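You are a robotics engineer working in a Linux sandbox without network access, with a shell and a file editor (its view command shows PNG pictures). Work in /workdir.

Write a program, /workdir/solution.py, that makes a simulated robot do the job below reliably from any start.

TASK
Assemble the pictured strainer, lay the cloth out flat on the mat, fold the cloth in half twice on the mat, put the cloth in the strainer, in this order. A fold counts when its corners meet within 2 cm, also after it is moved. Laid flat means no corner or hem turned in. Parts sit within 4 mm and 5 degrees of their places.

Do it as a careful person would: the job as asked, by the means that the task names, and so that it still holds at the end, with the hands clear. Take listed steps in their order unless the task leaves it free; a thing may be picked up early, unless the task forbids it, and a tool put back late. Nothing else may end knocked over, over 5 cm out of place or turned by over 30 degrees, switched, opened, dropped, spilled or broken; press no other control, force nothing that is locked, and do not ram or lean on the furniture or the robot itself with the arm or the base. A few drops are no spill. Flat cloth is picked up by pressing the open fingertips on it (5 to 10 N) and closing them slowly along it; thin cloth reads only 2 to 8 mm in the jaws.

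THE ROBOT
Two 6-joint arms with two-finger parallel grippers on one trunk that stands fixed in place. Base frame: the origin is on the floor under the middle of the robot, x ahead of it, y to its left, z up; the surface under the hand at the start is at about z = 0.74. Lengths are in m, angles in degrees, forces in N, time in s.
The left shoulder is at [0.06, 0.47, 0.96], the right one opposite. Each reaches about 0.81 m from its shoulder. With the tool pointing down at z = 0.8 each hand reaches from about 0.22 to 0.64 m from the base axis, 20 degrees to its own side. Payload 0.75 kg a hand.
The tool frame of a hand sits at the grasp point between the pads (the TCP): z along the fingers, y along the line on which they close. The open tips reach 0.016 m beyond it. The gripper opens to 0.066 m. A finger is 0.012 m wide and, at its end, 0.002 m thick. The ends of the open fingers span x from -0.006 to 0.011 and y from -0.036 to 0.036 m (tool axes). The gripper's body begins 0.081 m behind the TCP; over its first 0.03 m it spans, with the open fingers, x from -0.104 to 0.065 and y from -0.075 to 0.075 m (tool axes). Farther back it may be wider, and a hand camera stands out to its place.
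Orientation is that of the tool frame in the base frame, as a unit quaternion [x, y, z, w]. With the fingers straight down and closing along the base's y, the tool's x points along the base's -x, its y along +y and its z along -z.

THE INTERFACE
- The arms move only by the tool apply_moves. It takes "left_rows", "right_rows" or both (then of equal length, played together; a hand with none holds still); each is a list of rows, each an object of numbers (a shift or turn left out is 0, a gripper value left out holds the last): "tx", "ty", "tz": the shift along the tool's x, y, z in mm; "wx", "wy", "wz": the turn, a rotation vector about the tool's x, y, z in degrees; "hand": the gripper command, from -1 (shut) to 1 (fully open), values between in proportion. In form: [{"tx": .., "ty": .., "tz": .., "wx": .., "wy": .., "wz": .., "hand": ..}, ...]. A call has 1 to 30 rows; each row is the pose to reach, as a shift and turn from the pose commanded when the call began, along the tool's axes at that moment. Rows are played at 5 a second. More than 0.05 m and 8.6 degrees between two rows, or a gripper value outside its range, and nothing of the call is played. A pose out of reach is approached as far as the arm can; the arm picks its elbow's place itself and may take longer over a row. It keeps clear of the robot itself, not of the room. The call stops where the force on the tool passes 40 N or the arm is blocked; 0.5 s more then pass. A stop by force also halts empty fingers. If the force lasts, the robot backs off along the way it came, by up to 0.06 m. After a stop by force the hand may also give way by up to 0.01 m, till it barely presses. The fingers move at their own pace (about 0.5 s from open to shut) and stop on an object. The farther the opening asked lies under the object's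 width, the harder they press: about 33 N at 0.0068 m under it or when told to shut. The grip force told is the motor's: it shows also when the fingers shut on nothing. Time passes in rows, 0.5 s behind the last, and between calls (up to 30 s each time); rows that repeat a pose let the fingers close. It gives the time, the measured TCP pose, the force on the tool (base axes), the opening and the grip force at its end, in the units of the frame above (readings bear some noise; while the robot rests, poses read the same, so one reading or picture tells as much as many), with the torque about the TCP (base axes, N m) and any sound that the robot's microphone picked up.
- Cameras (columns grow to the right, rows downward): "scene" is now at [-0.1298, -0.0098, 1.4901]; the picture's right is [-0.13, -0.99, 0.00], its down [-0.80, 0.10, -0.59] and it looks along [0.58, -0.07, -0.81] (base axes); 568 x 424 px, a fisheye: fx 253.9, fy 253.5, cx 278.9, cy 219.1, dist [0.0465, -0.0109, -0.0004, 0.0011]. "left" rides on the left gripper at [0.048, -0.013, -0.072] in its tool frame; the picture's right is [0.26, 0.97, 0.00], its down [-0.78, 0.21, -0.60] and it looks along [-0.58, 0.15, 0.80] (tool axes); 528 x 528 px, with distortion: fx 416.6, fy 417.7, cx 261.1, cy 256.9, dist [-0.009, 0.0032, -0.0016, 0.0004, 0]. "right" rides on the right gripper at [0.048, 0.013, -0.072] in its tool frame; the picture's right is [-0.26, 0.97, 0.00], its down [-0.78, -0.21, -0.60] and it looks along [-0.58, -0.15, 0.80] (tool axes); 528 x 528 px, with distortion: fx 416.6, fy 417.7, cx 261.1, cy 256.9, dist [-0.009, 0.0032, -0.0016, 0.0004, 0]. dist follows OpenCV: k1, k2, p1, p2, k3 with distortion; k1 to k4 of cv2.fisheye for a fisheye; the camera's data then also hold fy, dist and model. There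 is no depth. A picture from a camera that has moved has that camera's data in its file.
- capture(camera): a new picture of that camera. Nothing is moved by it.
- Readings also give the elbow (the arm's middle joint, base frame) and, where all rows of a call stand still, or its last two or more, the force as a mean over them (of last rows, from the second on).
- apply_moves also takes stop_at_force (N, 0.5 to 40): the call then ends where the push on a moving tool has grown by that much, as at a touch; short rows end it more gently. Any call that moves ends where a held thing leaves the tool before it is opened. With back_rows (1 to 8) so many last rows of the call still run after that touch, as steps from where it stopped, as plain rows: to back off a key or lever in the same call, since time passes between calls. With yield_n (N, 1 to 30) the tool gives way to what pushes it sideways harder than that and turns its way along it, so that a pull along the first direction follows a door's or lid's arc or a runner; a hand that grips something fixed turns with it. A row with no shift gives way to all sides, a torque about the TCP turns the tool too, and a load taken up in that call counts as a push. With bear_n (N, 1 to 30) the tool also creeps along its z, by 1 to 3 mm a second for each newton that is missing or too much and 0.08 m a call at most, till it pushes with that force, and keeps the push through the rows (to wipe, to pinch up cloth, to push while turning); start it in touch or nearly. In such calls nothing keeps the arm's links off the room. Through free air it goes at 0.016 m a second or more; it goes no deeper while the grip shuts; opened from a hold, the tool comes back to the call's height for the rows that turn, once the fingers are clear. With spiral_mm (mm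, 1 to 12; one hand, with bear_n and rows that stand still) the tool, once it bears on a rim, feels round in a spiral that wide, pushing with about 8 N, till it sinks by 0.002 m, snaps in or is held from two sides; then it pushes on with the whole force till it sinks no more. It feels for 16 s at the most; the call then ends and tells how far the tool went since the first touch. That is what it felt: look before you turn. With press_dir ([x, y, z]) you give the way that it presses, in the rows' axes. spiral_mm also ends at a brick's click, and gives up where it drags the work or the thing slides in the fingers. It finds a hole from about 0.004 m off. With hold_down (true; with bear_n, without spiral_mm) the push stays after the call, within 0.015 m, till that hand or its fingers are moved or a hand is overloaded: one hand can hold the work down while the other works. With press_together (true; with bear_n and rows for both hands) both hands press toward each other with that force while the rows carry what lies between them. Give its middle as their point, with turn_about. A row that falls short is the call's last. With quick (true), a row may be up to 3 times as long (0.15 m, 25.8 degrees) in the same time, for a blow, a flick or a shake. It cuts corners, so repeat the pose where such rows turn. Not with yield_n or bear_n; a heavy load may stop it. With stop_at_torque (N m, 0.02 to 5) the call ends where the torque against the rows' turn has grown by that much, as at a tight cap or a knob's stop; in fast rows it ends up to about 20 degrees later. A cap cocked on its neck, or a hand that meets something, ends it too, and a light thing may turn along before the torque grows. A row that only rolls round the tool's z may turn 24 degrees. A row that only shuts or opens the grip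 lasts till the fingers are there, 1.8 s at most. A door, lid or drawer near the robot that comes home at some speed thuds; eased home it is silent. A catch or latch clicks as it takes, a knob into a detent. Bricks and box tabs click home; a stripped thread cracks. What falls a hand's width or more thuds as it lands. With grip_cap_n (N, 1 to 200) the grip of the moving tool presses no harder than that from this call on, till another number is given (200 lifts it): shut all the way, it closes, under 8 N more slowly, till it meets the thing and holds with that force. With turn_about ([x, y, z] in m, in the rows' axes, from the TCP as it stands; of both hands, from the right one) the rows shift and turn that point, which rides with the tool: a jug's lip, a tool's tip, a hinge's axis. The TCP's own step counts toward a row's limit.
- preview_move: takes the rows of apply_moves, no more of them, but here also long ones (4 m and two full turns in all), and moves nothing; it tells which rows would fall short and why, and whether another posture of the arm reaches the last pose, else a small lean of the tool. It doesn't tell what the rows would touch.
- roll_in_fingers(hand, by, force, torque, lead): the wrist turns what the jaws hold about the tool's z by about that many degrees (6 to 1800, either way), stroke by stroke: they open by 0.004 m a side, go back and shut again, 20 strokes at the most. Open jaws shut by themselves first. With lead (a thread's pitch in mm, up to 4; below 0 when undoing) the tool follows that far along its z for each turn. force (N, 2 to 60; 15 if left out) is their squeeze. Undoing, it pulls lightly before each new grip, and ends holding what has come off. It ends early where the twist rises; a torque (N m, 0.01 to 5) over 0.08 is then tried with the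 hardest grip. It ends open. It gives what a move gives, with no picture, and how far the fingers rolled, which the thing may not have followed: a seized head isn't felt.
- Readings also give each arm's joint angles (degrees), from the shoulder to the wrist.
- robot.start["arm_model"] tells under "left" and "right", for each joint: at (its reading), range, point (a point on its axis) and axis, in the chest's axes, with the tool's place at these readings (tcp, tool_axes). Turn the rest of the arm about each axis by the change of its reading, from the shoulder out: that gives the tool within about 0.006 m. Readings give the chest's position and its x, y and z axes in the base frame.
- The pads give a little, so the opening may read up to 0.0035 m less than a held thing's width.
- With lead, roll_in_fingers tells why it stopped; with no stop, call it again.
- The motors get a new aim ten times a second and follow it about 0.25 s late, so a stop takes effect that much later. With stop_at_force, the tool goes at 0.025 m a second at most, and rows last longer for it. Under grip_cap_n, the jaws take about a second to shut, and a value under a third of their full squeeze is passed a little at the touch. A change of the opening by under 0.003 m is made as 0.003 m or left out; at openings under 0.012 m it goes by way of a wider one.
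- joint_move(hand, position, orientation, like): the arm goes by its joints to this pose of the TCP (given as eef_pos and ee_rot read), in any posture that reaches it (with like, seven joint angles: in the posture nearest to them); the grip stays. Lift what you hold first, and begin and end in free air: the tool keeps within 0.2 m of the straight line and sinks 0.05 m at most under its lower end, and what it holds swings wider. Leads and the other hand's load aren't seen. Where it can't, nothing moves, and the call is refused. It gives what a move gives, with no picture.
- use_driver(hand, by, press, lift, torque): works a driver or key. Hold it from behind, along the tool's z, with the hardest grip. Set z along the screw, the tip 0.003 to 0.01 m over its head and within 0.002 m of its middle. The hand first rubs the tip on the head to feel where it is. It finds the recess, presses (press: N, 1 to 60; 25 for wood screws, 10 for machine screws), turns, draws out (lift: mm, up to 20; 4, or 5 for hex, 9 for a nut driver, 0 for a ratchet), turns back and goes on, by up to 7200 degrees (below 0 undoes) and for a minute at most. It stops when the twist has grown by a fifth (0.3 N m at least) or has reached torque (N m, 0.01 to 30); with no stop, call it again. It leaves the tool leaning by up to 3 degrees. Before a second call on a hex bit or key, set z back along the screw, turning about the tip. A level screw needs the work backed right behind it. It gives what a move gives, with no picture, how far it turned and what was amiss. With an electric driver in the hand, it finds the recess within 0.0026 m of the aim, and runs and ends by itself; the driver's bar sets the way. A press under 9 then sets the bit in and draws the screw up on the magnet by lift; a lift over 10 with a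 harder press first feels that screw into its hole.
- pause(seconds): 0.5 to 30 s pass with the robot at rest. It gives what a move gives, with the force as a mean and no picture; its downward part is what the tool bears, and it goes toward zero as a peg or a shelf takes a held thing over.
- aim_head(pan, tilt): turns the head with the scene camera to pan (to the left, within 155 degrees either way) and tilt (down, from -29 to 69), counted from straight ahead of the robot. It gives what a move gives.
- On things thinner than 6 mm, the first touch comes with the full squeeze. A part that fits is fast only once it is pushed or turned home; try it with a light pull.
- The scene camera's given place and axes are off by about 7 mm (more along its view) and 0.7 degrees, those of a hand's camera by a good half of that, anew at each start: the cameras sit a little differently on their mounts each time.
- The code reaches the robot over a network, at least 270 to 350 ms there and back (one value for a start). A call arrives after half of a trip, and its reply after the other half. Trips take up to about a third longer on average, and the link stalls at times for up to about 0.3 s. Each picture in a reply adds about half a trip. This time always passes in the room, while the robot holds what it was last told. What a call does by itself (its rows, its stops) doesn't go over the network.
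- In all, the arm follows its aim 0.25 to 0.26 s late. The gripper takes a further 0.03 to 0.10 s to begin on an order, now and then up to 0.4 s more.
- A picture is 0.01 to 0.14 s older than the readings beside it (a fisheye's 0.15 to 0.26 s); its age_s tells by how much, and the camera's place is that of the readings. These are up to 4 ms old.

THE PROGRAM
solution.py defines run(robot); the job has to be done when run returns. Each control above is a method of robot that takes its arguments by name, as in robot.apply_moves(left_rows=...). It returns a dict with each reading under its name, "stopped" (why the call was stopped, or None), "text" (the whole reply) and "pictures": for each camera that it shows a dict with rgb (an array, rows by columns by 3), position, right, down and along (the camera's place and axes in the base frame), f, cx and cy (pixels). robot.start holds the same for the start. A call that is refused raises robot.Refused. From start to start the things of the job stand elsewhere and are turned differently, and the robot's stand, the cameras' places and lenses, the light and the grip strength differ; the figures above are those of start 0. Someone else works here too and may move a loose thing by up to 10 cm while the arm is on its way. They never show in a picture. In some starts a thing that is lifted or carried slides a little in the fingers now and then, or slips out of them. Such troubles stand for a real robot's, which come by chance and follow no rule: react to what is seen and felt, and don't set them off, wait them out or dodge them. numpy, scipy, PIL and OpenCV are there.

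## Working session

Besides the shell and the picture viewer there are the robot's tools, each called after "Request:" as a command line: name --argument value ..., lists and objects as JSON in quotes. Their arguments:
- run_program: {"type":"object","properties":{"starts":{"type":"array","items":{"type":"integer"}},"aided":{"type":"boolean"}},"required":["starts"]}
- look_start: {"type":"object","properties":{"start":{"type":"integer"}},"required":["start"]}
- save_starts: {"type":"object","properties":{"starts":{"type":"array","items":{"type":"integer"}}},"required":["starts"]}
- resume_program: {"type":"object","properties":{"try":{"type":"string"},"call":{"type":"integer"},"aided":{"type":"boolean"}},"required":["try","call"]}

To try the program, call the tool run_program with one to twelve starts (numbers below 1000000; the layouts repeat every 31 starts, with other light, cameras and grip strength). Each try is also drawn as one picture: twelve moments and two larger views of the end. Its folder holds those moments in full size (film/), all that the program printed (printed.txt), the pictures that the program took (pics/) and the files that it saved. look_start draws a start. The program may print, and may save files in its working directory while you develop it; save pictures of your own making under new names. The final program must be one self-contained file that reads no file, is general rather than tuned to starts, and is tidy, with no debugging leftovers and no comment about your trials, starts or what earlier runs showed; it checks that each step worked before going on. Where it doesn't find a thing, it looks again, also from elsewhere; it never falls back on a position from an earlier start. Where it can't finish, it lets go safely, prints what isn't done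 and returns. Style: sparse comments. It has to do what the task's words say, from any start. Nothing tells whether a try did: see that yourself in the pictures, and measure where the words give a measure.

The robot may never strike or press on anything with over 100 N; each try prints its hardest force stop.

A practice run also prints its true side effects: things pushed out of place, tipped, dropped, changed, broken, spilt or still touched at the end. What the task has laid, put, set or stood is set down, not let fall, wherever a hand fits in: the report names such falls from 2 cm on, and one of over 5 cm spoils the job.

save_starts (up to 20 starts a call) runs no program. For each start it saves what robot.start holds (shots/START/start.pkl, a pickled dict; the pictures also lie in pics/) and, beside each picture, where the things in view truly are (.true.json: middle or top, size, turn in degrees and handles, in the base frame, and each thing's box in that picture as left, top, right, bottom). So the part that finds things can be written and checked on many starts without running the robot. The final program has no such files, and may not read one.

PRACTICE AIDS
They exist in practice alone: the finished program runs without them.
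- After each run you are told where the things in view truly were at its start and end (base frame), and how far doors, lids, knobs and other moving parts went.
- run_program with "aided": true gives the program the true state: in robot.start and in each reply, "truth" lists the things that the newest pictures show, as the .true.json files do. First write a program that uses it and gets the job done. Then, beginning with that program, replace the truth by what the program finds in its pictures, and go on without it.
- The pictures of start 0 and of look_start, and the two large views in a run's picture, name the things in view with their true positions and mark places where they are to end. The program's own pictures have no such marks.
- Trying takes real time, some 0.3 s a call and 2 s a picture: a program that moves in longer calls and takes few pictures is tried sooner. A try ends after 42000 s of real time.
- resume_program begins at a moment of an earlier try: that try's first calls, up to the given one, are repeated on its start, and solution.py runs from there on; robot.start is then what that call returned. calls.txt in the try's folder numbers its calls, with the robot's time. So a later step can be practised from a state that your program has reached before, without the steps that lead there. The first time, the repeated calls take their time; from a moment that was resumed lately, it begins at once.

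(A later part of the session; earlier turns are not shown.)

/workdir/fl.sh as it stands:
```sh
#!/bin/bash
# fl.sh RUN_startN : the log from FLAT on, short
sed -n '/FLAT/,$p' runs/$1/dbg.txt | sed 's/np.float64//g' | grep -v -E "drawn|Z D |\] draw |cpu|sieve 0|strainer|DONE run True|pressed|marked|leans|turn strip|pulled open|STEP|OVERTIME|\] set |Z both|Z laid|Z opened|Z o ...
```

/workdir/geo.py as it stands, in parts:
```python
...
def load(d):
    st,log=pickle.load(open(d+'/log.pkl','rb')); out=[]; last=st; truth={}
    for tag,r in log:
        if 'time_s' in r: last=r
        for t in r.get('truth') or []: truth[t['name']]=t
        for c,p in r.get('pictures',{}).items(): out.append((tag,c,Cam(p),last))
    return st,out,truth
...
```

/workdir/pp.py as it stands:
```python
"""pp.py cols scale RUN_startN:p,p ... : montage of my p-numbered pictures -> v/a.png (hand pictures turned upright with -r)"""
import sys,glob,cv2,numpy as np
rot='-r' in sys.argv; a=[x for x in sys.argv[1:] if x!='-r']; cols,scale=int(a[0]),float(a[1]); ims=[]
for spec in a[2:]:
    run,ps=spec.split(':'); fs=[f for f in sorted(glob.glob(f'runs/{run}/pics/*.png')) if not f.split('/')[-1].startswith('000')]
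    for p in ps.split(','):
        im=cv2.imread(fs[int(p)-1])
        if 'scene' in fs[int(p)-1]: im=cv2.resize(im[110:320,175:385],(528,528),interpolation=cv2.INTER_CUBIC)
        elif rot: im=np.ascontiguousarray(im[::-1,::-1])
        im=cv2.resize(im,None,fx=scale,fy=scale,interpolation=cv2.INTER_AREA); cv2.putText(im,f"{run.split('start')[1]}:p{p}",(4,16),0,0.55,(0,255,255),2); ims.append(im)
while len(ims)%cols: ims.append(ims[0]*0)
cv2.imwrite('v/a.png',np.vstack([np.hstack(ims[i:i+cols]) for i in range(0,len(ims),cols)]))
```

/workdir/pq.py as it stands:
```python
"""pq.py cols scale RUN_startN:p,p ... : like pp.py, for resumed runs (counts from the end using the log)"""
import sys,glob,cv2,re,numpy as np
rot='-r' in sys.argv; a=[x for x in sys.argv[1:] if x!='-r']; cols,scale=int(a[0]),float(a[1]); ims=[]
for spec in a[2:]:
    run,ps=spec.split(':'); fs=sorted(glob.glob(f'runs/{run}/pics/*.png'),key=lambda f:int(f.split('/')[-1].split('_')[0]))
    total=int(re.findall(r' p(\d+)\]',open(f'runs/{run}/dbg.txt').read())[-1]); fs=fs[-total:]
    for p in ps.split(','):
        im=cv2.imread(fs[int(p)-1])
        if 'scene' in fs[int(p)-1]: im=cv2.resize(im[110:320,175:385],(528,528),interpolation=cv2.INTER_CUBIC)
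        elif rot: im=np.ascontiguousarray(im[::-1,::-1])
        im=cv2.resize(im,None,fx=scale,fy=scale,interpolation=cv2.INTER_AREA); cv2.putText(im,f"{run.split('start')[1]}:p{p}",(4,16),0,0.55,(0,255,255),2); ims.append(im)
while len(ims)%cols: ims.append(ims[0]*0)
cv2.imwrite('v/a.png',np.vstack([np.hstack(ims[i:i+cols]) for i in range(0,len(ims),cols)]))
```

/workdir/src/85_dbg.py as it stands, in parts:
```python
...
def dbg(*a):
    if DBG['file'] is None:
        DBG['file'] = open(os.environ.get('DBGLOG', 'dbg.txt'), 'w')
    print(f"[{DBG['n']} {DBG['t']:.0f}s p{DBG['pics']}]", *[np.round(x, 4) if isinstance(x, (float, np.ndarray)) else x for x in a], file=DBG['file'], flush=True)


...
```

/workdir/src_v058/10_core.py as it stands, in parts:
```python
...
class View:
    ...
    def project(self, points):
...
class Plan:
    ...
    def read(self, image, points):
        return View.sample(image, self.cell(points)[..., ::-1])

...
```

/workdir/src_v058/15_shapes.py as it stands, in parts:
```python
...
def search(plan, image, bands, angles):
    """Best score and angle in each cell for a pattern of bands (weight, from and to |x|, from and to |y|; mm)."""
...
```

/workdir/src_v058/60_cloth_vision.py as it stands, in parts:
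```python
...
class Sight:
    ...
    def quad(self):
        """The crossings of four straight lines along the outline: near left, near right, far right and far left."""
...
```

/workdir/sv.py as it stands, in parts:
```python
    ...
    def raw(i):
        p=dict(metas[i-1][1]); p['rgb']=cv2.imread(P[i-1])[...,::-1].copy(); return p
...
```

```bash
cd /workdir && for s in 67 69 71 73 75; do echo == $s; ./fl.sh 058_start$s | grep -v -E "\] scoop|\] slide|errors|pinched \[\('left',0.0," | awk '{k=$4" "$5" "$6" "$7" "$8; if(!(k in seen) || $4=="Z") print; seen[k]=1}' | head -60; done
```

```text
== 67
[499 916s p95] FLAT open 1.0 top 0.758 [[294,146,5],[571,141,4],[564,-133,14],[293,-130,8]] sides [277 274 271 276]
[507 935s p96] pinched [('left',0.0022,array([-2.3,-0.7, 2.1])),('right',0.0018,array([-1. , 0.9, 1.3]))] [40,40]
[510 942s p96] Z lifted held [9,-5,-1] free [19,0,2] h-f [8,272,4] h [237,151] z [31,33,36,37] most 275 [2.2,1.8]
[517 956s p98] Z seen held [3,-4,6] free [-7,0,17] h-f [9,273,-3] h [202,144] z [1,18,10,4] most 275 [65.9,65.9]
[517 956s p98] folded? 1 0.5398 [274. 138. 287. 138.] 0.0059
[537 998s p100] Z seen held [4,1,6] free [-1,-7,17] h-f [-271,11,-3] h [32,158] z [1,18,10,4] most 274 [65.9,65.9]
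[537 998s p100] folded? 1 0.5245 [134. 279. 136. 281.] 0.0055
[550 1024s p100] Z pushed held [4,1,6] free [-2,-7,17] h-f [-266,62,-4] h [40,200] z [1,18,9,3] most 274 [44.6,65.9]
[552 1026s p101] Z clamped held [4,1,5] free [-2,-7,17] h-f [-264,57,13] h [42,194] z [1,18,25,20] most 272 [2.9,65.9]
[552 1026s p101] bite left [[24,4,-17],[20,1,-21]]
[555 1031s p103] pulled [[318.6,203.5],[286.7,66.1],[563.3,6.2],[590.9,142.9]] [24.8 23.7] -12.5402
[555 1031s p103] turnover 180 15 3 50 [0.5577 0.0638 0.76  ]
[562 1042s p103] pinched [('right',0.0061,array([ 0.4,-0.1, 1.3]))] [34]
[566 1053s p103] Z over held [-9,8,-1] free [0,-1,10] h-f [-2,-5,24] h [302,128] z [1,11,29,30] most 30 [2.9,4.3]
[573 1064s p105] Z released held [-5,5,-1] free [1,-1,1] h-f [9,0,5] h [314,134] z [1,2,6,7] most 13 [15.8,29.9]
[577 1071s p107] Z seen held [-5,5,-1] free [1,-1,1] h-f [9,0,5] h [314,134] z [1,2,6,7] most 13 [65.9,65.9]
[577 1071s p107] folded? 1 0.279 [139. 145. 141. 146.] 0.0139
[588 1094s p109] Z seen held [-4,4,-1] free [1,-2,1] h-f [10,0,4] h [315,139] z [1,2,5,6] most 14 [65.9,65.9]
[588 1094s p109] folded? 2 0.2851 [138. 150. 142. 143.] 0.0056
[609 1129s p112] Z seen held [-2,-4,-1] free [0,2,1] h-f [-2,10,5] h [24,152] z [1,2,6,7] most 14 [65.9,65.9]
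[609 1129s p112] folded? 2 0.2703 [142. 139. 135. 142.] 0.0057
[624 1157s p112] Z pushed held [0,-5,-1] free [0,1,1] h-f [-2,9,5] h [32,191] z [1,2,6,7] most 13 [45.0,65.9]
[626 1160s p113] Z clamped held [-1,-1,-8] free [-3,-1,9] h-f [-3,8,15] h [33,190] z [5,14,21,29] most 25 [4.0,65.9]
[626 1160s p113] bite left [[28,-6,-21],[29,0,-15],[26,1,-5],[24,10,-1]]
[632 1177s p114] bite left [[27,-5,-22],[29,1,-17],[28,3,-7],[22,12,-2]]
[635 1181s p115] Z clamped held [0,-3,-5] free [1,0,5] h-f [5,4,13] h [156,76] z [269,274,282,287] most 19 [4.0,3.6]
[635 1181s p115] bite right [[35,3,-16],[29,3,-15],[21,-1,-13],[17,-2,-10]]
[640 1194s p115] Z hung held [6,-9,0] free [-5,0,3] h-f [-13,10,9] h [152,-229] z [282,285,292,292] most 25 [65.9,4.0]
[646 1205s p117] Z released held [4,-7,-3] free [-5,3,1] h-f [-13,6,7] h [38,-383] z [59,60,65,68] most 22 [65.9,15.8]
[650 1211s p119] Z seen held [4,-7,-3] free [-5,3,1] h-f [-13,6,7] h [38,-383] z [59,60,65,68] most 22 [65.9,65.5]
[650 1211s p119] folded? 2 0.2777 [140. 146. 139. 142.] 0.0066
== 69
[337 626s p74] FLAT open 1.0 top 0.76 [[573,-124,10],[564,151,16],[298,150,1],[300,-127,5]] sides [275 266 277 273]
[345 644s p75] pinched [('left',0.0021,array([-2.4,-0.8, 0.5])),('right',0.0019,array([ 0.5,-0.2, 1.5]))] [40,40]
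[348 651s p75] Z lifted held [33,-3,10] free [14,2,3] h-f [5,274,7] h [239,148] z [33,36,46,36] most 276 [2.1,1.9]
[355 666s p77] Z seen held [-8,-4,17] free [-2,1,11] h-f [1,276,6] h [198,146] z [1,12,21,4] most 278 [66.0,66.0]
[355 666s p77] folded? 1 0.5422 [277. 140. 282. 137.] 0.0044
[374 707s p79] Z seen held [4,-8,18] free [0,-2,11] h-f [-276,7,6] h [33,155] z [1,12,21,3] most 278 [66.0,65.5]
[374 707s p79] folded? 1 0.4998 [138. 279. 139. 279.] 0.0349
[374 707s p79] AGAIN 0.006
[374 707s p79] STATE open 0.51 top 0.765 [[586,146,12],[312,151,21],[308,159,3],[586,148,1]] sides [274  20 278  11]
[374 707s p79] area 0.4998
== 71
[315 585s p62] FLAT open 0.99 top 0.756 [[580,133,7],[590,-139,11],[320,-156,1],[307,120,5]] sides [272 271 277 273]
[324 604s p63] pinched [('left',0.0022,array([0.1,0.6,1.7])),('right',0.0022,array([-1.2, 0.7,-0.4]))] [40,40]
[327 611s p63] Z lifted held [10,2,-1] free [10,4,2] h-f [-9,274,-4] h [235,135] z [41,43,37,38] most 277 [2.2,2.2]
[334 624s p65] Z seen held [5,-1,8] free [0,6,8] h-f [12,272,-7] h [205,129] z [8,16,9,1] most 275 [65.9,65.9]
[334 624s p65] folded? 1 0.5378 [278. 143. 283. 134.] 0.0069
[354 664s p67] Z seen held [0,4,8] free [-6,2,6] h-f [-269,48,-6] h [43,162] z [8,14,9,1] most 276 [65.9,65.9]
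[354 664s p67] folded? 1 0.5328 [136. 280. 139. 281.] 0.0048
[371 692s p67] Z pushed held [3,13,24] free [-5,2,7] h-f [-258,83,-3] h [53,191] z [8,15,21,-3] most 274 [44.6,65.9]
[373 694s p68] Z clamped held [-3,-1,12] free [-5,1,8] h-f [-257,82,8] h [53,192] z [8,16,26,14] most 274 [2.5,65.9]
[373 694s p68] bite left [[26,-4,-19],[24,7,-13]]
[376 697s p70] pulled [[368.2,192.0],[278.1,73.3],[522.7,-9.5],[610.0,109.8]] [12. 21.] -18.7762
[376 697s p70] turnover 180 22 -3 50 [0.5793 0.0979 0.76  ]
[382 708s p70] pinched [('right',0.0025,array([0.9,2.2,1.7]))] [34]
[386 719s p70] Z over held [-1,6,-13] free [-6,1,10] h-f [-9,-8,17] h [312,83] z [8,18,23,36] most 32 [2.5,2.2]
[393 730s p72] Z released held [-6,15,-19] free [-2,4,1] h-f [11,5,9] h [344,117] z [3,4,3,22] most 24 [15.8,30.2]
[399 741s p74] Z seen held [-6,15,-19] free [-2,4,1] h-f [11,5,9] h [344,117] z [3,4,3,22] most 24 [65.9,65.9]
[399 741s p74] folded? 1 0.29 [140. 145. 149. 147.] 0.0152
[413 766s p76] Z seen held [-8,12,-9] free [-3,4,1] h-f [12,6,4] h [345,122] z [1,2,1,10] most 19 [65.9,65.9]
[413 766s p76] folded? 2 0.2884 [140. 147. 148. 144.] 0.015
[433 800s p79] Z seen held [-9,-8,-10] free [-3,-4,1] h-f [-9,11,4] h [23,156] z [1,2,1,11] most 19 [65.9,65.9]
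[433 800s p79] folded? 2 0.2814 [143. 139. 141. 147.] 0.0114
[449 831s p79] Z pushed held [-6,-4,-11] free [-2,-3,1] h-f [-8,11,3] h [32,189] z [1,2,-1,10] most 17 [45.0,65.9]
[451 834s p80] Z clamped held [-1,3,-16] free [-2,-3,0] h-f [-8,10,14] h [33,188] z [7,7,13,29] most 24 [3.6,65.9]
[451 834s p80] bite left [[31,9,-14],[23,7,0],[21,9,-3],[30,-6,-21]]
[457 851s p81] bite left [[34,6,-14],[27,4,-2],[23,9,-4],[27,-9,-21]]
[460 856s p82] Z clamped held [-3,-7,-3] free [1,-4,0] h-f [3,0,16] h [150,9] z [267,267,282,285] most 19 [3.6,4.0]
[460 856s p82] bite right [[24,1,-21],[13,0,-11],[15,-1,-7],[31,4,-17]]
[465 868s p82] Z hung held [6,-10,1] free [2,-2,3] h-f [-16,-1,8] h [161,-239] z [285,288,295,294] most 21 [65.9,4.0]
[471 880s p84] Z released held [5,-11,-7] free [4,0,2] h-f [-17,2,4] h [51,-383] z [59,61,61,68] most 23 [65.9,15.8]
[475 886s p86] Z seen held [5,-11,-7] free [4,0,2] h-f [-17,2,4] h [51,-383] z [59,61,61,68] most 23 [65.9,65.9]
[475 886s p86] folded? 2 0.2507 [120. 139. 144. 141.] 0.0083
== 73
[479 940s p76] FLAT open 0.99 top 0.762 [[566,-162,4],[291,-161,1],[295,116,1],[558,109,18]] sides [275 277 264 271]
[488 961s p77] pinched [('left',0.0018,array([-0.1, 0.1, 1.4])),('right',0.0021,array([-2.1,-1. , 1. ]))] [40,40]
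[491 967s p77] Z lifted held [8,-2,2] free [14,1,-3] h-f [11,272,-1] h [240,109] z [41,38,40,38] most 273 [1.8,2.1]
[498 981s p79] Z seen held [-4,-6,5] free [1,0,5] h-f [-16,271,7] h [188,113] z [8,13,20,15] most 274 [66.1,66.1]
[498 981s p79] folded? 1 0.5294 [276. 136. 275. 140.] 0.0094
[517 1018s p81] Z seen held [4,-5,5] free [0,1,4] h-f [-259,79,8] h [62,158] z [8,12,20,15] most 273 [65.5,66.1]
[517 1018s p81] folded? 1 0.526 [135. 283. 135. 280.] 0.0096
[533 1045s p81] Z pushed held [2,-7,6] free [0,0,4] h-f [-238,131,9] h [78,196] z [8,12,22,16] most 274 [44.8,66.1]
[535 1048s p82] Z clamped held [1,-15,-2] free [0,0,4] h-f [-234,132,13] h [82,197] z [8,12,22,24] most 273 [2.8,66.1]
[535 1048s p82] bite left [[23,4,-24],[16,-2,-12]]
[538 1050s p84] pulled [[356.9,216.4],[305.5,79.6],[512.6,-42.1],[602.0,69.3]] [30.3 26. ] -30.9483
[538 1050s p84] turnover 180 36 13 50 [0.5528 0.113  0.76  ]
[544 1061s p84] pinched [('right',0.0049,array([-2.4, 0.7, 2.6]))] [34]
[548 1071s p84] Z over held [-14,2,-9] free [-2,-1,7] h-f [-6,-1,13] h [299,63] z [8,15,20,29] most 21 [2.8,4.9]
[555 1082s p86] Z released held [-8,5,2] free [0,0,1] h-f [2,-2,3] h [311,70] z [5,6,10,8] most 9 [16.4,30.4]
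[559 1088s p88] Z seen held [-8,5,2] free [0,0,1] h-f [2,-2,3] h [311,70] z [5,6,10,8] most 9 [66.1,66.1]
[559 1088s p88] folded? 1 0.2733 [143. 124. 146. 147.] 0.0137
[572 1114s p90] Z seen held [-17,-5,3] free [0,1,2] h-f [6,2,0] h [313,78] z [1,3,4,1] most 17 [65.5,66.1]
[572 1114s p90] folded? 2 0.299 [139. 152. 163. 140.] 0.0199
[572 1114s p90] AGAIN 0.006
[572 1114s p90] STATE open 0.28 top 0.762 [[581,76,3],[581,75,1],[596,80,1],[579,75,4]] sides [ 2 16 18  2]
[572 1114s p90] area 0.299
== 75
[334 602s p64] FLAT open 0.99 top 0.758 [[298,119,2],[566,112,14],[570,-162,8],[296,-157,1]] sides [268 274 274 276]
[342 621s p65] pinched [('left',0.0021,array([ 0.2,-0. , 1.4])),('right',0.0024,array([ 0.3,-0.8, 1.7]))] [40,40]
[345 628s p65] Z lifted held [20,-4,7] free [7,-1,2] h-f [-3,275,3] h [234,116] z [34,36,42,35] most 278 [1.8,2.4]
[352 642s p67] Z seen held [-9,-2,9] free [0,0,8] h-f [-6,276,4] h [197,118] z [2,10,15,6] most 277 [66.0,65.7]
[352 642s p67] folded? 1 0.5273 [278. 137. 278. 137.] 0.0034
[370 678s p69] Z seen held [-1,-9,9] free [0,0,8] h-f [-266,74,4] h [54,164] z [2,10,15,6] most 276 [66.0,65.4]
[370 678s p69] folded? 1 0.5281 [134. 281. 136. 281.] 0.0045
[385 703s p69] Z pushed held [-2,-8,12] free [0,0,8] h-f [-248,120,3] h [69,202] z [2,10,15,3] most 276 [44.7,65.4]
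[387 705s p70] Z clamped held [2,-6,6] free [0,0,8] h-f [-243,117,18] h [74,200] z [2,10,27,21] most 273 [2.4,65.4]
[387 705s p70] bite left [[24,4,-21],[20,-3,-20]]
[390 708s p72] pulled [[363.5,204.2],[308.2,76.7],[503.8,-15.2],[617.8,81.8]] [15.6 24. ] -25.6912
[390 708s p72] turnover 180 26 -5 51 [0.5775 0.1228 0.76  ]
[397 719s p72] pinched [('right',0.0033,array([ 0.4,-1.1, 4. ]))] [34]
[401 730s p72] Z over held [-6,2,-9] free [0,0,7] h-f [1,-2,25] h [315,73] z [2,9,26,35] most 33 [2.4,3.0]
[408 741s p74] Z released held [-8,7,-11] free [1,2,3] h-f [14,6,4] h [338,96] z [1,4,1,12] most 22 [15.9,30.0]
[413 750s p76] Z seen held [-8,7,-11] free [1,2,3] h-f [14,6,4] h [338,96] z [1,4,1,12] most 22 [65.7,66.0]
[413 750s p76] folded? 1 0.2925 [137. 148. 151. 150.] 0.0209
[424 773s p78] Z seen held [-6,6,-6] free [1,1,3] h-f [16,7,2] h [337,98] z [1,4,1,7] most 21 [66.0,66.0]
[424 773s p78] folded? 2 0.2863 [136. 148. 150. 147.] 0.0233
[424 773s p78] AGAIN 0.006
[424 773s p78] STATE open 0.28 top 0.76 [[620,96,7],[614,101,1],[601,92,4],[600,91,1]] sides [10 16  3 21]
[424 773s p78] area 0.2863
```

```bash
cd /workdir && cat > an60.py <<'E'
"""held and free pairs through fold 2, in strip axes from the tips' goal"""
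import sys,re,glob,numpy as np
np.set_printoptions(suppress=True,precision=0,linewidth=200)
num=lambda s:[float(x) for x in re.findall(r'-?\d+\.?\d*',s)]
for d in sorted(glob.glob(f'runs/{sys.argv[1]}_start*'),key=lambda s:int(s.split('start')[1])):
    L=open(d+'/dbg.txt').read().split('\n')
    idx=[i for i,l in enumerate(L) if '] turnover' in l]
    if not idx: continue
    i=idx[-1]; last=np.array(num(L[i].split('[')[-1]))[:2]*1000
    pl=[l for l in L[:i] if '] pulled [' in l][-1]; v=num(pl.split('pulled')[1]); quad=np.array(v[:8]).reshape(4,2); H=np.radians(v[-1])
    import pickle; mid=pickle.load(open(d+'/state.pkl','rb'))[1]['mat'][:2,3]*1000
    R=np.array([[np.cos(H),np.sin(H)],[-np.sin(H),np.cos(H)]]); last=last-[0,mid[1]]
    print(d[5:],'H %.0f'%v[-1],'quad3',R@(quad[3]-last),'quad2',R@(quad[2]-last))
    n=0
    for l in L[i:]:
        m=re.search(r'Z (\w+) held (.*) free (.*) h-f (.*) h (.*) z (.*) most (\d+)',l)
        if not m or m[1]=='D': continue
        hd,fr,hf,h,z=[np.array(num(m[k])) for k in range(2,7)]
        h=h+[mid[0]-175,0]-last; f=h-hf[:2]
        print('   %-9s'%m[1],'fb',R@(f-fr[:2]/2),'ft',R@(f+fr[:2]/2),'ht',R@(h+hd[:2]/2),'hb',R@(h-hd[:2]/2),'z',z,'h-f',R@hf[:2],m[7])
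        n+=m[1]=='seen'
        if n==2: break
E
python3 an60.py 058 | sed 's/\.//g'; python3 pq.py 4 0.7 058_start62:88,89 058_start64:85,86 058_start65:78,79 058_start67:106,107 058_start71:73,74 058_start73:87,88 058_start75:75,76 058_start69:78,79
```

```text
058_start62 H -12 quad3 [21 28] quad2 [  19 -111]
   both      fb [11 15] ft [-1 11] ht [-256   23] hb [-255   21] z [ 1 19 22 19] h-f [-261    9] 269
   over      fb [26 10] ft [14  6] ht [20 17] hb [24 13] z [ 1 16 31 32] h-f [3 7] 31
   laid      fb [26  9] ft [15  7] ht [20 18] hb [24 16] z [ 1 16 30 30] h-f [1 8] 30
   opened    fb [25 10] ft [19 11] ht [25 20] hb [30 15] z [ 1 14 28 27] h-f [6 7] 28
   released  fb [25 10] ft [20 15] ht [29 27] hb [34 20] z [ 1  7  9 10] h-f [ 9 11] 19
   seen      fb [25 10] ft [20 15] ht [29 27] hb [34 20] z [ 1  7  9 10] h-f [ 9 11] 19
   seen      fb [26 11] ft [23 15] ht [32 28] hb [35 21] z [1 3 4 5] h-f [ 9 11] 18
058_start63 H 37 quad3 [40 33] quad2 [  82 -229]
   both      fb [  32 -227] ft [  34 -223] ht [-52  24] hb [-37  35] z [ 3  8 19 26] h-f [-78 254] 272
   seen      fb [  33 -227] ft [  35 -224] ht [-53  28] hb [-32  40] z [ 2  8 14 -3] h-f [-77 260] 275
   seen      fb [  33 -227] ft [  35 -224] ht [-53  28] hb [-32  40] z [ 2  8 14 -3] h-f [-77 260] 275
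058_start64 H -27 quad3 [30 33] quad2 [  19 -106]
   both      fb [22 22] ft [ 9 19] ht [-246   24] hb [-247   21] z [ 1 14 30 27] h-f [-262    2] 270
   over      fb [28 20] ft [18 22] ht [ 7 22] hb [16 20] z [ 1 10 32 29] h-f [-11  -0] 37
   laid      fb [27 21] ft [18 25] ht [ 7 28] hb [15 27] z [ 1  8 32 30] h-f [-11   4] 37
   opened    fb [26 21] ft [18 25] ht [ 6 29] hb [20 27] z [ 1  5 31 31] h-f [-9  5] 37
   released  fb [27 21] ft [20 24] ht [21 35] hb [26 32] z [ 1  3 12 12] h-f [-0 11] 18
   seen      fb [27 21] ft [20 24] ht [21 35] hb [26 32] z [ 1  3 12 12] h-f [-0 11] 18
   seen      fb [24 22] ft [19 25] ht [19 36] hb [24 34] z [1 2 6 6] h-f [-0 11] 15
058_start65 H -12 quad3 [34 33] quad2 [  38 -105]
   both      fb [29 27] ft [22 20] ht [-235   25] hb [-238   16] z [ 1 16 28 21] h-f [-262   -3] 268
   over      fb [25 35] ft [19 25] ht [21 20] hb [32  9] z [ 1 16 30 23] h-f [  4 -15] 34
   laid      fb [24 34] ft [19 25] ht [21 19] hb [30 10] z [ 1 16 30 21] h-f [  4 -15] 32
   opened    fb [24 34] ft [19 25] ht [25 24] hb [30 14] z [ 1 16 26 24] h-f [  6 -11] 31
   released  fb [24 35] ft [20 34] ht [29 30] hb [30 19] z [ 1 10  7 14] h-f [  7 -10] 20
   seen      fb [24 35] ft [20 34] ht [29 30] hb [30 19] z [ 1 10  7 14] h-f [  7 -10] 20
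   seen      fb [24 35] ft [20 35] ht [30 31] hb [31 21] z [1 7 5 9] h-f [  8 -10] 17
058_start66 H -29 quad3 [33 32] quad2 [  -8 -104]
   both      fb [10 19] ft [ 14 -13] ht [-242   26] hb [-252    4] z [ 1 17 28 14] h-f [-259   12] 265
   over      fb [13 20] ft [19 -5] ht [-4 19] hb [22  5] z [ 1 12 35 22] h-f [-7  4] 39
   laid      fb [12 25] ft [20  2] ht [-3 26] hb [23 14] z [ 1  9 35 21] h-f [-6  7] 42
   opened    fb [14 23] ft [21  3] ht [-10  30] hb [25  8] z [ 1  6 27 19] h-f [-10   6] 45
   released  fb [11 27] ft [20  6] ht [-5 44] hb [22 22] z [ 1  2 18 20] h-f [-7 17] 48
   seen      fb [11 27] ft [20  6] ht [-5 44] hb [22 22] z [ 1  2 18 20] h-f [-7 17] 48
   seen      fb [ 8 33] ft [17 13] ht [-2 61] hb [25 47] z [ 1  1  2 15] h-f [-1 31] 52
058_start67 H -13 quad3 [27 31] quad2 [  30 -109]
   both      fb [17 21] ft [16 15] ht [-250   23] hb [-254   21] z [ 1 17 24 20] h-f [-268    4] 270
   over      fb [20 19] ft [20 19] ht [14 17] hb [25 11] z [ 1 11 29 30] h-f [-1 -5] 30
   laid      fb [19 21] ft [19 19] ht [14 17] hb [24 14] z [ 1 12 28 26] h-f [-0 -4] 27
   opened    fb [19 21] ft [20 21] ht [18 22] hb [30 18] z [ 1  7 23 19] h-f [ 4 -1] 22
   released  fb [20 21] ft [22 20] ht [27 24] hb [33 20] z [1 2 6 7] h-f [9 2] 13
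   seen      fb [20 21] ft [22 20] ht [27 24] hb [33 20] z [1 2 6 7] h-f [9 2] 13
   seen      fb [19 26] ft [21 24] ht [27 29] hb [32 26] z [1 2 5 6] h-f [10  2] 14
058_start71 H -19 quad3 [23 27] quad2 [ -21 -114]
   both      fb [ 7 18] ft [ 1 17] ht [-259   10] hb [-263   17] z [ 8 16 31 14] h-f [-265   -3] 269
   over      fb [25  7] ft [19  6] ht [15 -1] hb [18 -7] z [ 8 18 23 36] h-f [ -6 -10] 32
   laid      fb [29 28] ft [24 30] ht [26 44] hb [31 33] z [ 7 12 24 34] h-f [2 9] 27
   opened    fb [29 29] ft [25 32] ht [30 43] hb [42 28] z [ 8  9 18 28] h-f [9 5] 25
   released  fb [29 29] ft [25 32] ht [31 45] hb [41 32] z [ 3  4  3 22] h-f [9 8] 24
   seen      fb [29 29] ft [25 32] ht [31 45] hb [41 32] z [ 3  4  3 22] h-f [9 8] 24
   seen      fb [28 33] ft [24 36] ht [29 48] hb [41 39] z [ 1  2  1 10] h-f [ 9 10] 19
058_start73 H -31 quad3 [38 33] quad2 [  18 -109]
   both      fb [26 13] ft [25 13] ht [-234   11] hb [-241   20] z [ 8 13 22 23] h-f [-263    2] 267
   over      fb [22 17] ft [20 15] ht [10 10] hb [23 15] z [ 8 15 20 29] h-f [-5 -4] 21
   laid      fb [20 25] ft [20 23] ht [11 14] hb [22 22] z [ 8 13 21 27] h-f [-4 -6] 19
   opened    fb [20 24] ft [19 24] ht [13 20] hb [25 23] z [ 6 10 19 22] h-f [-1 -3] 16
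   released  fb [20 25] ft [20 25] ht [18 25] hb [28 25] z [ 5  6 10  8] h-f [ 3 -1] 9
   seen      fb [20 25] ft [20 25] ht [18 25] hb [28 25] z [ 5  6 10  8] h-f [ 3 -1] 9
   seen      fb [17 27] ft [16 28] ht [15 26] hb [27 39] z [1 3 4 1] h-f [4 5] 17
058_start75 H -26 quad3 [31 28] quad2 [ -30 -109]
   both      fb [10 12] ft [10 12] ht [-253   19] hb [-258   20] z [ 2 10 27 24] h-f [-266    8] 269
   over      fb [13 12] ft [13 12] ht [12 10] hb [18 11] z [ 2  9 26 35] h-f [ 2 -1] 33
   laid      fb [15 29] ft [14 30] ht [14 36] hb [22 32] z [ 2  8 29 38] h-f [3 5] 36
   opened    fb [14 28] ft [14 28] ht [23 31] hb [32 20] z [ 2 10 32 40] h-f [13 -2] 42
   released  fb [16 29] ft [16 31] ht [20 43] hb [31 40] z [ 1  4  1 12] h-f [10 11] 22
   seen      fb [16 29] ft [16 31] ht [20 43] hb [31 40] z [ 1  4  1 12] h-f [10 11] 22
   seen      fb [12 29] ft [13 30] ht [20 44] hb [28 41] z [1 4 1 7] h-f [11 13] 21
```

View /workdir/v/a.png

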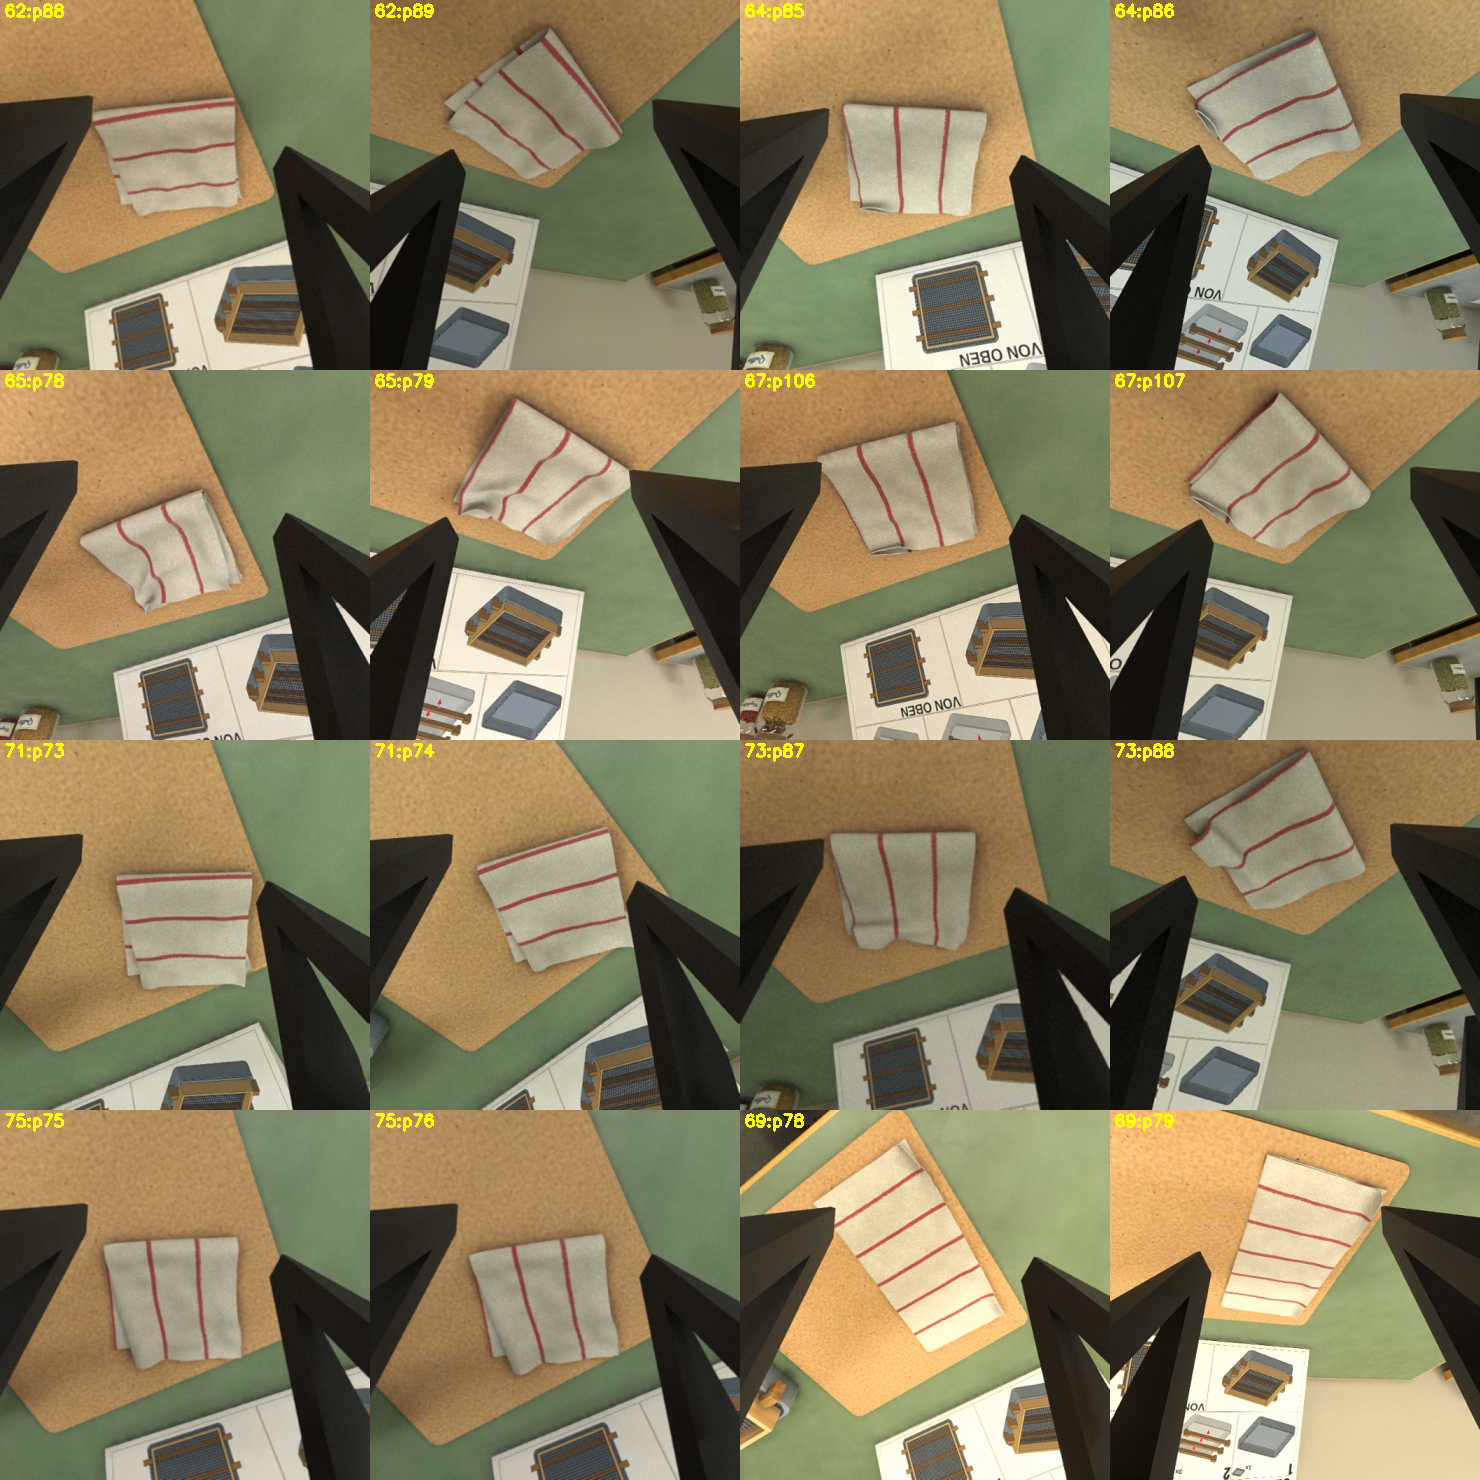

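```bash
cd /workdir && sed -n '/^class View/,/^class Plan/p' src/10_core.py; sed -n '/^def hull/,/^$/p' src/10_core.py; cat sv.py | head -40; for s in 62 64 65 67 71; do sed -n '/Z hung/,$p' runs/058_start$s/dbg.txt | grep -E "Z (hung|laid|opened|released)" | cut -d']' -f2- | cut -c1-150; done
```

```text
class View:
    """One picture with its lens, its pose T and colour features."""

    def __init__(self, picture, balance, hidden=None):
        self.raw = np.asarray(picture['rgb'])[..., :3]
        axes = np.array([picture['right'], picture['down'], picture['along']]).T
        self.given = self.T = pose(picture['position'], orthonormal(axes))
        self.f = np.array([picture['f'], picture.get('fy', picture['f'])])
        self.c = np.array([picture['cx'], picture['cy']])
        self.dist = np.array(picture['dist'], float)
        self.fisheye = picture['model'] == 'fisheye'
        self.hidden = np.zeros(self.raw.shape[:2], bool) if hidden is None else hidden
        self.develop(balance)

    def develop(self, balance):
        self.rgb = self.raw.astype(np.float32) * np.float32(balance)
        logs = np.log(blur(self.rgb, 0.5 if self.fisheye else 0.8) + 4)
        self.red = logs[..., 0] - logs[..., 1]
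        self.blue = logs[..., 2] - logs[..., 1]
        self.light = logs[..., 1]
        self.dark = self.raw.max(2) < 55

    @property
    def eye(self):
        return self.T[:3, 3]

    def project(self, points):
        X = (np.asarray(points, float) - self.eye) @ self.T[:3, :3]
        d = self.dist
        if self.fisheye:
            r = np.hypot(X[..., 0], X[..., 1]) + 1e-12
            t = np.arctan2(r, X[..., 2])
            gain = t * np.polyval([d[3], d[2], d[1], d[0], 1], t * t) / r
            return X[..., :2] * gain[..., None] * self.f + self.c
        z = np.maximum(X[..., 2], 1e-3)
        x, y = X[..., 0] / z, X[..., 1] / z
        r2 = np.minimum(x * x + y * y, 2)
        k = np.polyval([d[4], d[1], d[0], 1], r2)
        u = x * k + 2 * d[2] * x * y + d[3] * (r2 + 2 * x * x)
        v = y * k + 2 * d[3] * x * y + d[2] * (r2 + 2 * y * y)
        return np.stack([u, v], -1) * self.f + self.c

    def own_rays(self, pixels):
        K = np.array([[self.f[0], 0, self.c[0]], [0, self.f[1], self.c[1]], [0, 0, 1]])
        undistort = cv2.fisheye.undistortPoints if self.fisheye else cv2.undistortPoints
        flat = undistort(np.asarray(pixels, float).reshape(-1, 1, 2), K, self.dist).reshape(-1, 2)
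        return np.c_[flat, np.ones(len(flat))]

    def land(self, own_rays, z):
        rays = own_rays @ self.T[:3, :3].T
        return self.eye + rays * ((z - self.eye[2]) / rays[:, 2])[:, None]

    @staticmethod
    def sample(image, pixels, outside=0.0):
        return map_coordinates(np.asarray(image, np.float32), [pixels[..., 1], pixels[..., 0]], order=1, cval=outside)


class Plan:
"""Offline access to the Sights of a run: sights(run) -> list of (pic index, views, centre, true corners)"""
import replay,pickle,numpy as np,cv2,sys,os
from pv import pics
m=replay.module()
def load(run):
    start,calls,notes=pickle.load(open(f'/workdir/runs/{run}/log.pkl','rb'))
    P=pics(run); metas=[(c,p) for call in calls if not isinstance(call[2],str) for c,p in call[2]['pictures'].items()]
    N={k['index']:k for t,n,k in notes if t=='view'}
    def raw(i):
        p=dict(metas[i-1][1]); p['rgb']=cv2.imread(P[i-1])[...,::-1].copy(); return p
    cache=f'/workdir/runs/{run}/cal.pkl'
    for t,n,k in notes:
        if t=='cal': pickle.dump((k['mat'],k['cams'],k['true_mat']),open(cache,'wb'))
    if not os.path.exists(cache):
        dbg=m.dbg; m.dbg=lambda *a:None; m.DBG['pics']=0
        rec=m.Recorder(replay.Fake('/workdir/runs/'+run)); rig=m.Rig(rec); mat=m.calibrate(rig); m.dbg=dbg
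        pickle.dump((mat,{a.name:(a.balance,a.fingers) for a in rig.arms}|{'scene':(rig.scene_balance,None)},np.array(m.truth('mat')[0]['top']) if m.truth('mat') else None),open(cache,'wb'))
    mat,cams,true_mat=pickle.load(open(cache,'rb'))
    def get(i):
        v=m.View(raw(i),*cams[metas[i-1][0]]); v.T=N[i]['T']; v.index=i; v.name=metas[i-1][0]; return v
    out=[]
    for t,n,k in notes:
        if t=='sight':
            c=m.apply(mat,np.array(k['cloth'][0]['own_corners'])-true_mat) if k['cloth'] else None
            out.append((k['views'][-1] if k['views'] else 0,k['views'],k['centre'],c))
    return mat,get,out
def mosaic(views,plan):
    best=np.zeros(plan.shape); im=np.zeros(plan.shape+(3,),np.float32)
    for v in views:
        rgb,dark,seen=plan.map(v,v.rgb,v.dark); q=seen*(dark<0.5)*(v.eye[2]-plan.z)/m.norm(plan.points-v.eye)**2
        if not best.any(): q=q*10
        im[q>best]=rgb[q>best]; best=np.maximum(best,q)
    return np.ascontiguousarray(np.uint8(np.clip(im,0,255))[...,::-1])
def draw(views,centre,c,label,half=0.22,extra=None):
    plan=m.Plan(m.at(centre,m.MAT_TOP),half,half,0.001); im=mosaic(views,plan)
    pt=lambda p:tuple(int(x) for x in np.round(plan.cell(p))[::-1])
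    if extra: extra(im,pt)
    im=np.ascontiguousarray(im[::-1,::-1]); pt2=lambda p:tuple(plan.shape[0]-1-x for x in pt(p))
    if c is not None:
        for k,p in enumerate(c): cv2.circle(im,pt2(p),3,(255,0,0),-1); cv2.putText(im,str(k),tuple(np.add(pt2(p),4)),0,0.5,(255,0,0),2)
 Z hung held [2, -4, 2] free [1, 0, 2] h-f [-14, 1, 13] h [155, -237] z [283, 285, 298, 296] most 19 [65.9, 3.8]
 Z laid held [3, -4, 2] free [2, 0, 1] h-f [-13, -1, 12] h [53, -376] z [84, 85, 98, 96] most 19 [65.9, 3.8]
 Z opened held [2, -7, 2] free [0, 2, 2] h-f [-16, -2, 8] h [47, -378] z [80, 82, 90, 88] most 19 [65.9, 16.0]
 Z released held [3, -9, -1] free [0, 2, 2] h-f [-15, -5, 0] h [47, -388] z [59, 61, 60, 61] most 17 [65.9, 16.0]
 Z hung held [3, -2, -2] free [1, 6, 4] h-f [-4, 4, 12] h [161, -236] z [278, 282, 291, 293] most 17 [65.7, 3.7]
 Z laid held [2, 0, -3] free [0, 1, 5] h-f [-5, -1, 12] h [55, -375] z [76, 81, 89, 92] most 17 [65.7, 3.7]
 Z opened held [3, -2, 1] free [1, -4, 3] h-f [-7, -4, 5] h [51, -378] z [69, 72, 76, 75] most 11 [65.7, 16.1]
 Z released held [3, -3, 0] free [1, -5, 2] h-f [-5, -7, 3] h [51, -382] z [63, 65, 67, 67] most 12 [65.7, 16.1]
 Z hung held [0, -7, 5] free [0, 3, 4] h-f [-13, 11, -6] h [149, -234] z [292, 296, 291, 286] most 21 [65.7, 3.9]
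 Z laid held [1, -6, 5] free [1, 3, 4] h-f [-14, 11, -4] h [44, -370] z [93, 97, 93, 88] most 21 [65.7, 3.9]
 Z opened held [-1, -10, 3] free [-1, 5, 2] h-f [-12, 13, -9] h [39, -370] z [89, 91, 82, 79] most 25 [65.7, 15.6]
 Z released held [-1, -11, -5] free [-4, 7, 8] h-f [-10, 20, -1] h [38, -376] z [59, 67, 60, 65] most 31 [65.7, 15.6]
 Z hung held [6, -9, 0] free [-5, 0, 3] h-f [-13, 10, 9] h [152, -229] z [282, 285, 292, 292] most 25 [65.9, 4.0]
 Z laid held [7, -9, 0] free [-4, 0, 3] h-f [-13, 8, 9] h [46, -370] z [81, 84, 92, 92] most 25 [65.9, 4.0]
 Z opened held [5, -7, 2] free [-4, 1, 1] h-f [-14, 6, 5] h [41, -376] z [81, 82, 87, 85] most 21 [65.9, 15.8]
 Z released held [4, -7, -3] free [-5, 3, 1] h-f [-13, 6, 7] h [38, -383] z [59, 60, 65, 68] most 22 [65.9, 15.8]
 Z hung held [6, -10, 1] free [2, -2, 3] h-f [-16, -1, 8] h [161, -239] z [285, 288, 295, 294] most 21 [65.9, 4.0]
 Z laid held [7, -11, 1] free [2, -1, 3] h-f [-15, -1, 9] h [61, -378] z [84, 87, 95, 94] most 21 [65.9, 4.0]
 Z opened held [6, -13, 2] free [3, 0, 3] h-f [-18, 2, 5] h [52, -372] z [80, 83, 87, 85] most 23 [65.9, 15.8]
 Z released held [5, -11, -7] free [4, 0, 2] h-f [-17, 2, 4] h [51, -383] z [59, 61, 61, 68] most 23 [65.9, 15.8]
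```

```bash
cd /workdir && grep -n "def hull" -A12 src/*.py | head -20; grep -n "def ramp" -A3 src/10_core.py; cat > t12.py <<'E'
from sv import *
mat,get,out=load('058_start69')
i,views,centre,c=[o for o in out if o[0]==79][0]
V=[get(k) for k in views]; ims=[]
for v in V:
    print(v.name,(v.rgb/np.maximum(v.raw,1)).reshape(-1,3).max(0))
    for x in np.arange(0.33,0.6,0.03):
        u=np.round(v.project(np.array([x,0.04,0.748]))).astype(int); print(round(x,2),v.raw[u[1],u[0]],np.round([v.red[u[1],u[0]],v.blue[u[1],u[0]]],3))
    ims.append(np.hstack([v.raw[...,::-1]]+[np.uint8(np.dstack([f(v)*255]*3)) for f in (m.paleness,m.linen)]))
cv2.imwrite('v/a.png',cv2.resize(np.vstack(ims),None,fx=.7,fy=.7))
E
python3 t12.py
```

```text
src/15_shapes.py:117:def hull(plan, views, feature, alike=()):
src/15_shapes.py-118-    """The least of a feature over the views that see each cell with none of the like things in their line of sight."""
src/15_shapes.py-119-    least = np.full(plan.shape, np.inf)
src/15_shapes.py-120-    for view in views:
src/15_shapes.py-121-        value, seen = plan.map(view, feature(view))
src/15_shapes.py-122-        for shape, T in alike:
src/15_shapes.py-123-            check = seen & (value > 0.1)
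src/15_shapes.py-124-            seen[check] = np.isinf(shape.depth(T, view.eye, plan.points[check]))
src/15_shapes.py-125-        least[seen] = np.minimum(least, value)[seen]
src/15_shapes.py-126-    return np.where(np.isfinite(least), least, 0)
src/15_shapes.py-127-
src/15_shapes.py-128-
src/15_shapes.py-129-def misfit(view, T, edges):
left [0.9525 1.     1.0696]
0.33 [244 226 182] [ 0.032 -0.145]
0.36 [236 215 174] [ 0.044 -0.143]
0.39 [224 167 137] [ 0.253 -0.133]
0.42 [239 220 175] [ 0.038 -0.153]
0.45 [237 215 172] [ 0.045 -0.153]
0.48 [243 223 178] [ 0.04  -0.154]
0.51 [253 233 191] [ 0.027 -0.133]
0.54 [225 141 113] [ 0.363 -0.139]
0.57 [251 249 209] [-0.038 -0.107]
right [0.9602 1.     1.058 ]
0.33 [248 230 188] [ 0.036 -0.145]
0.36 [235 216 176] [ 0.045 -0.148]
0.39 [226 172 142] [ 0.231 -0.137]
0.42 [244 226 184] [ 0.039 -0.146]
0.45 [228 209 168] [ 0.046 -0.152]
0.48 [241 223 180] [ 0.039 -0.15 ]
0.51 [255 240 199] [ 0.017 -0.128]
0.54 [223 160 133] [ 0.218 -0.12 ]
0.57 [254 251 213] [-0.031 -0.106]
```

View /workdir/v/a.png

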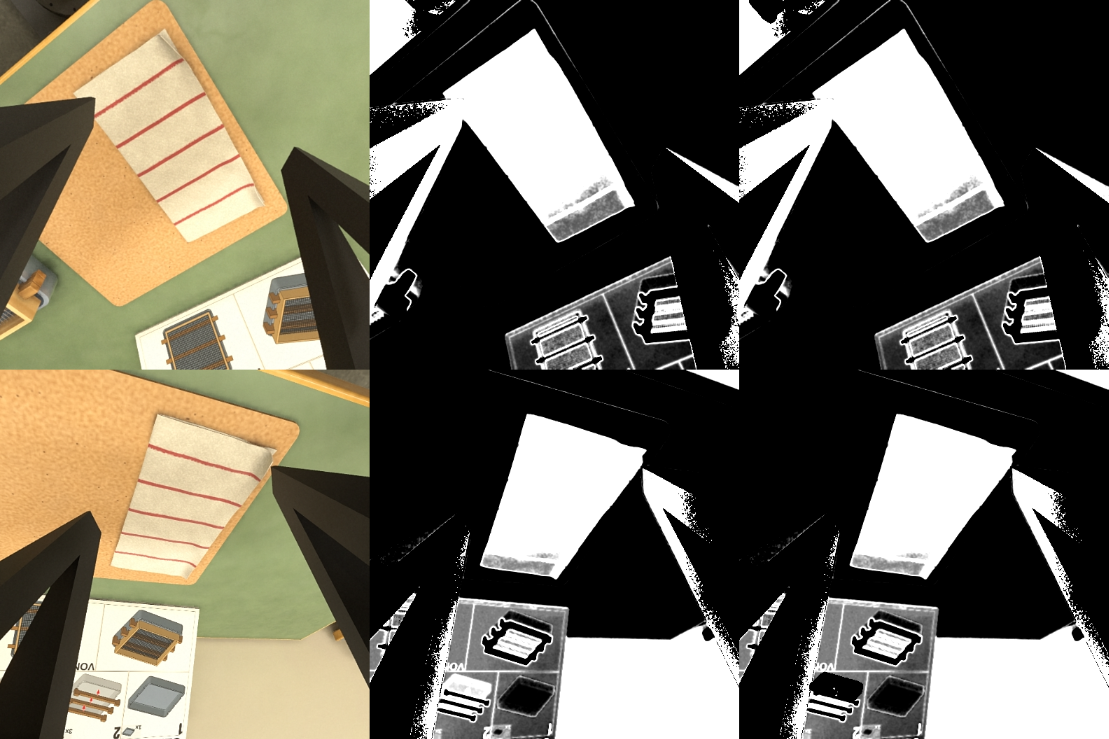

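```bash
cd /workdir && grep -n "Sight(" src/*.py *.py exp/*.py | cut -c1-140 | head -30; grep -n "paleness\|linen" src/*.py | cut -c1-150; grep -n "ramp" src/10_core.py src/15_shapes.py | head -3
```

```text
src/70_cloth.py:100:            return Sight([self.rig.look(arm) for arm in options], centre)
src/70_cloth.py:110:        return Sight(views, centre)
an10.py:6:    s=m.Sight(views,m.at(centre,0.741))
an41.py:8:    sg=m.Sight([get(j) for j in vs],centre); q,sides,stray=sg.rectangle()
an50.py:7:        s=m.Sight([get(j) for j in vs],m.at(centre,m.MAT_TOP))
an54.py:8:        views=[get(j) for j in vs]; s=m.Sight(views,centre); plan=s.plan
an55.py:12:        s=m.Sight([get(j) for j in vs],m.at(centre,m.MAT_TOP))
an59.py:9:        views=[get(j) for j in vs]; s=m.Sight(views,centre); quad=s.quad()
cv1.py:11:        s=m.Sight(views,m.at(centre,centre[2]-0.001))
dry2.py:23:    i=ks.pop(0) if len(ks)>1 else ks[0]; return Sight([get(j) for j in S[i][1]],centre,*a,**k)
mkset.py:13:        s=m.Sight([get(j) for j in vs],centre)
solution.py:1765:            return Sight([self.rig.look(arm) for arm in options], centre)
solution.py:1775:        return Sight(views, centre)
src/60_cloth_vision.py:15:def paleness(view):
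src/60_cloth_vision.py:19:def linen(view):
src/60_cloth_vision.py:21:    pale = paleness(view)
src/60_cloth_vision.py:35:    light, near = view.light + view.red, blur(stripes(view) * linen(view), 3) > 0.1
src/60_cloth_vision.py:42:    pale, red, light, seen = plan.map(view, linen(view), view.red, view.light)
src/60_cloth_vision.py:71:        likeness = hull(plan, views, paleness if in_sieve else linen) * np.maximum(hull(plan, views, bright), on_table)
src/15_shapes.py:134:def ramp(value, low, high):
src/15_shapes.py:139:    return ramp(view.red, -0.05, 0.12) * ramp(view.blue, -0.12, -0.25)
src/15_shapes.py:143:    return ramp(view.blue - 0.5 * view.red, -0.2, 0.02)
```

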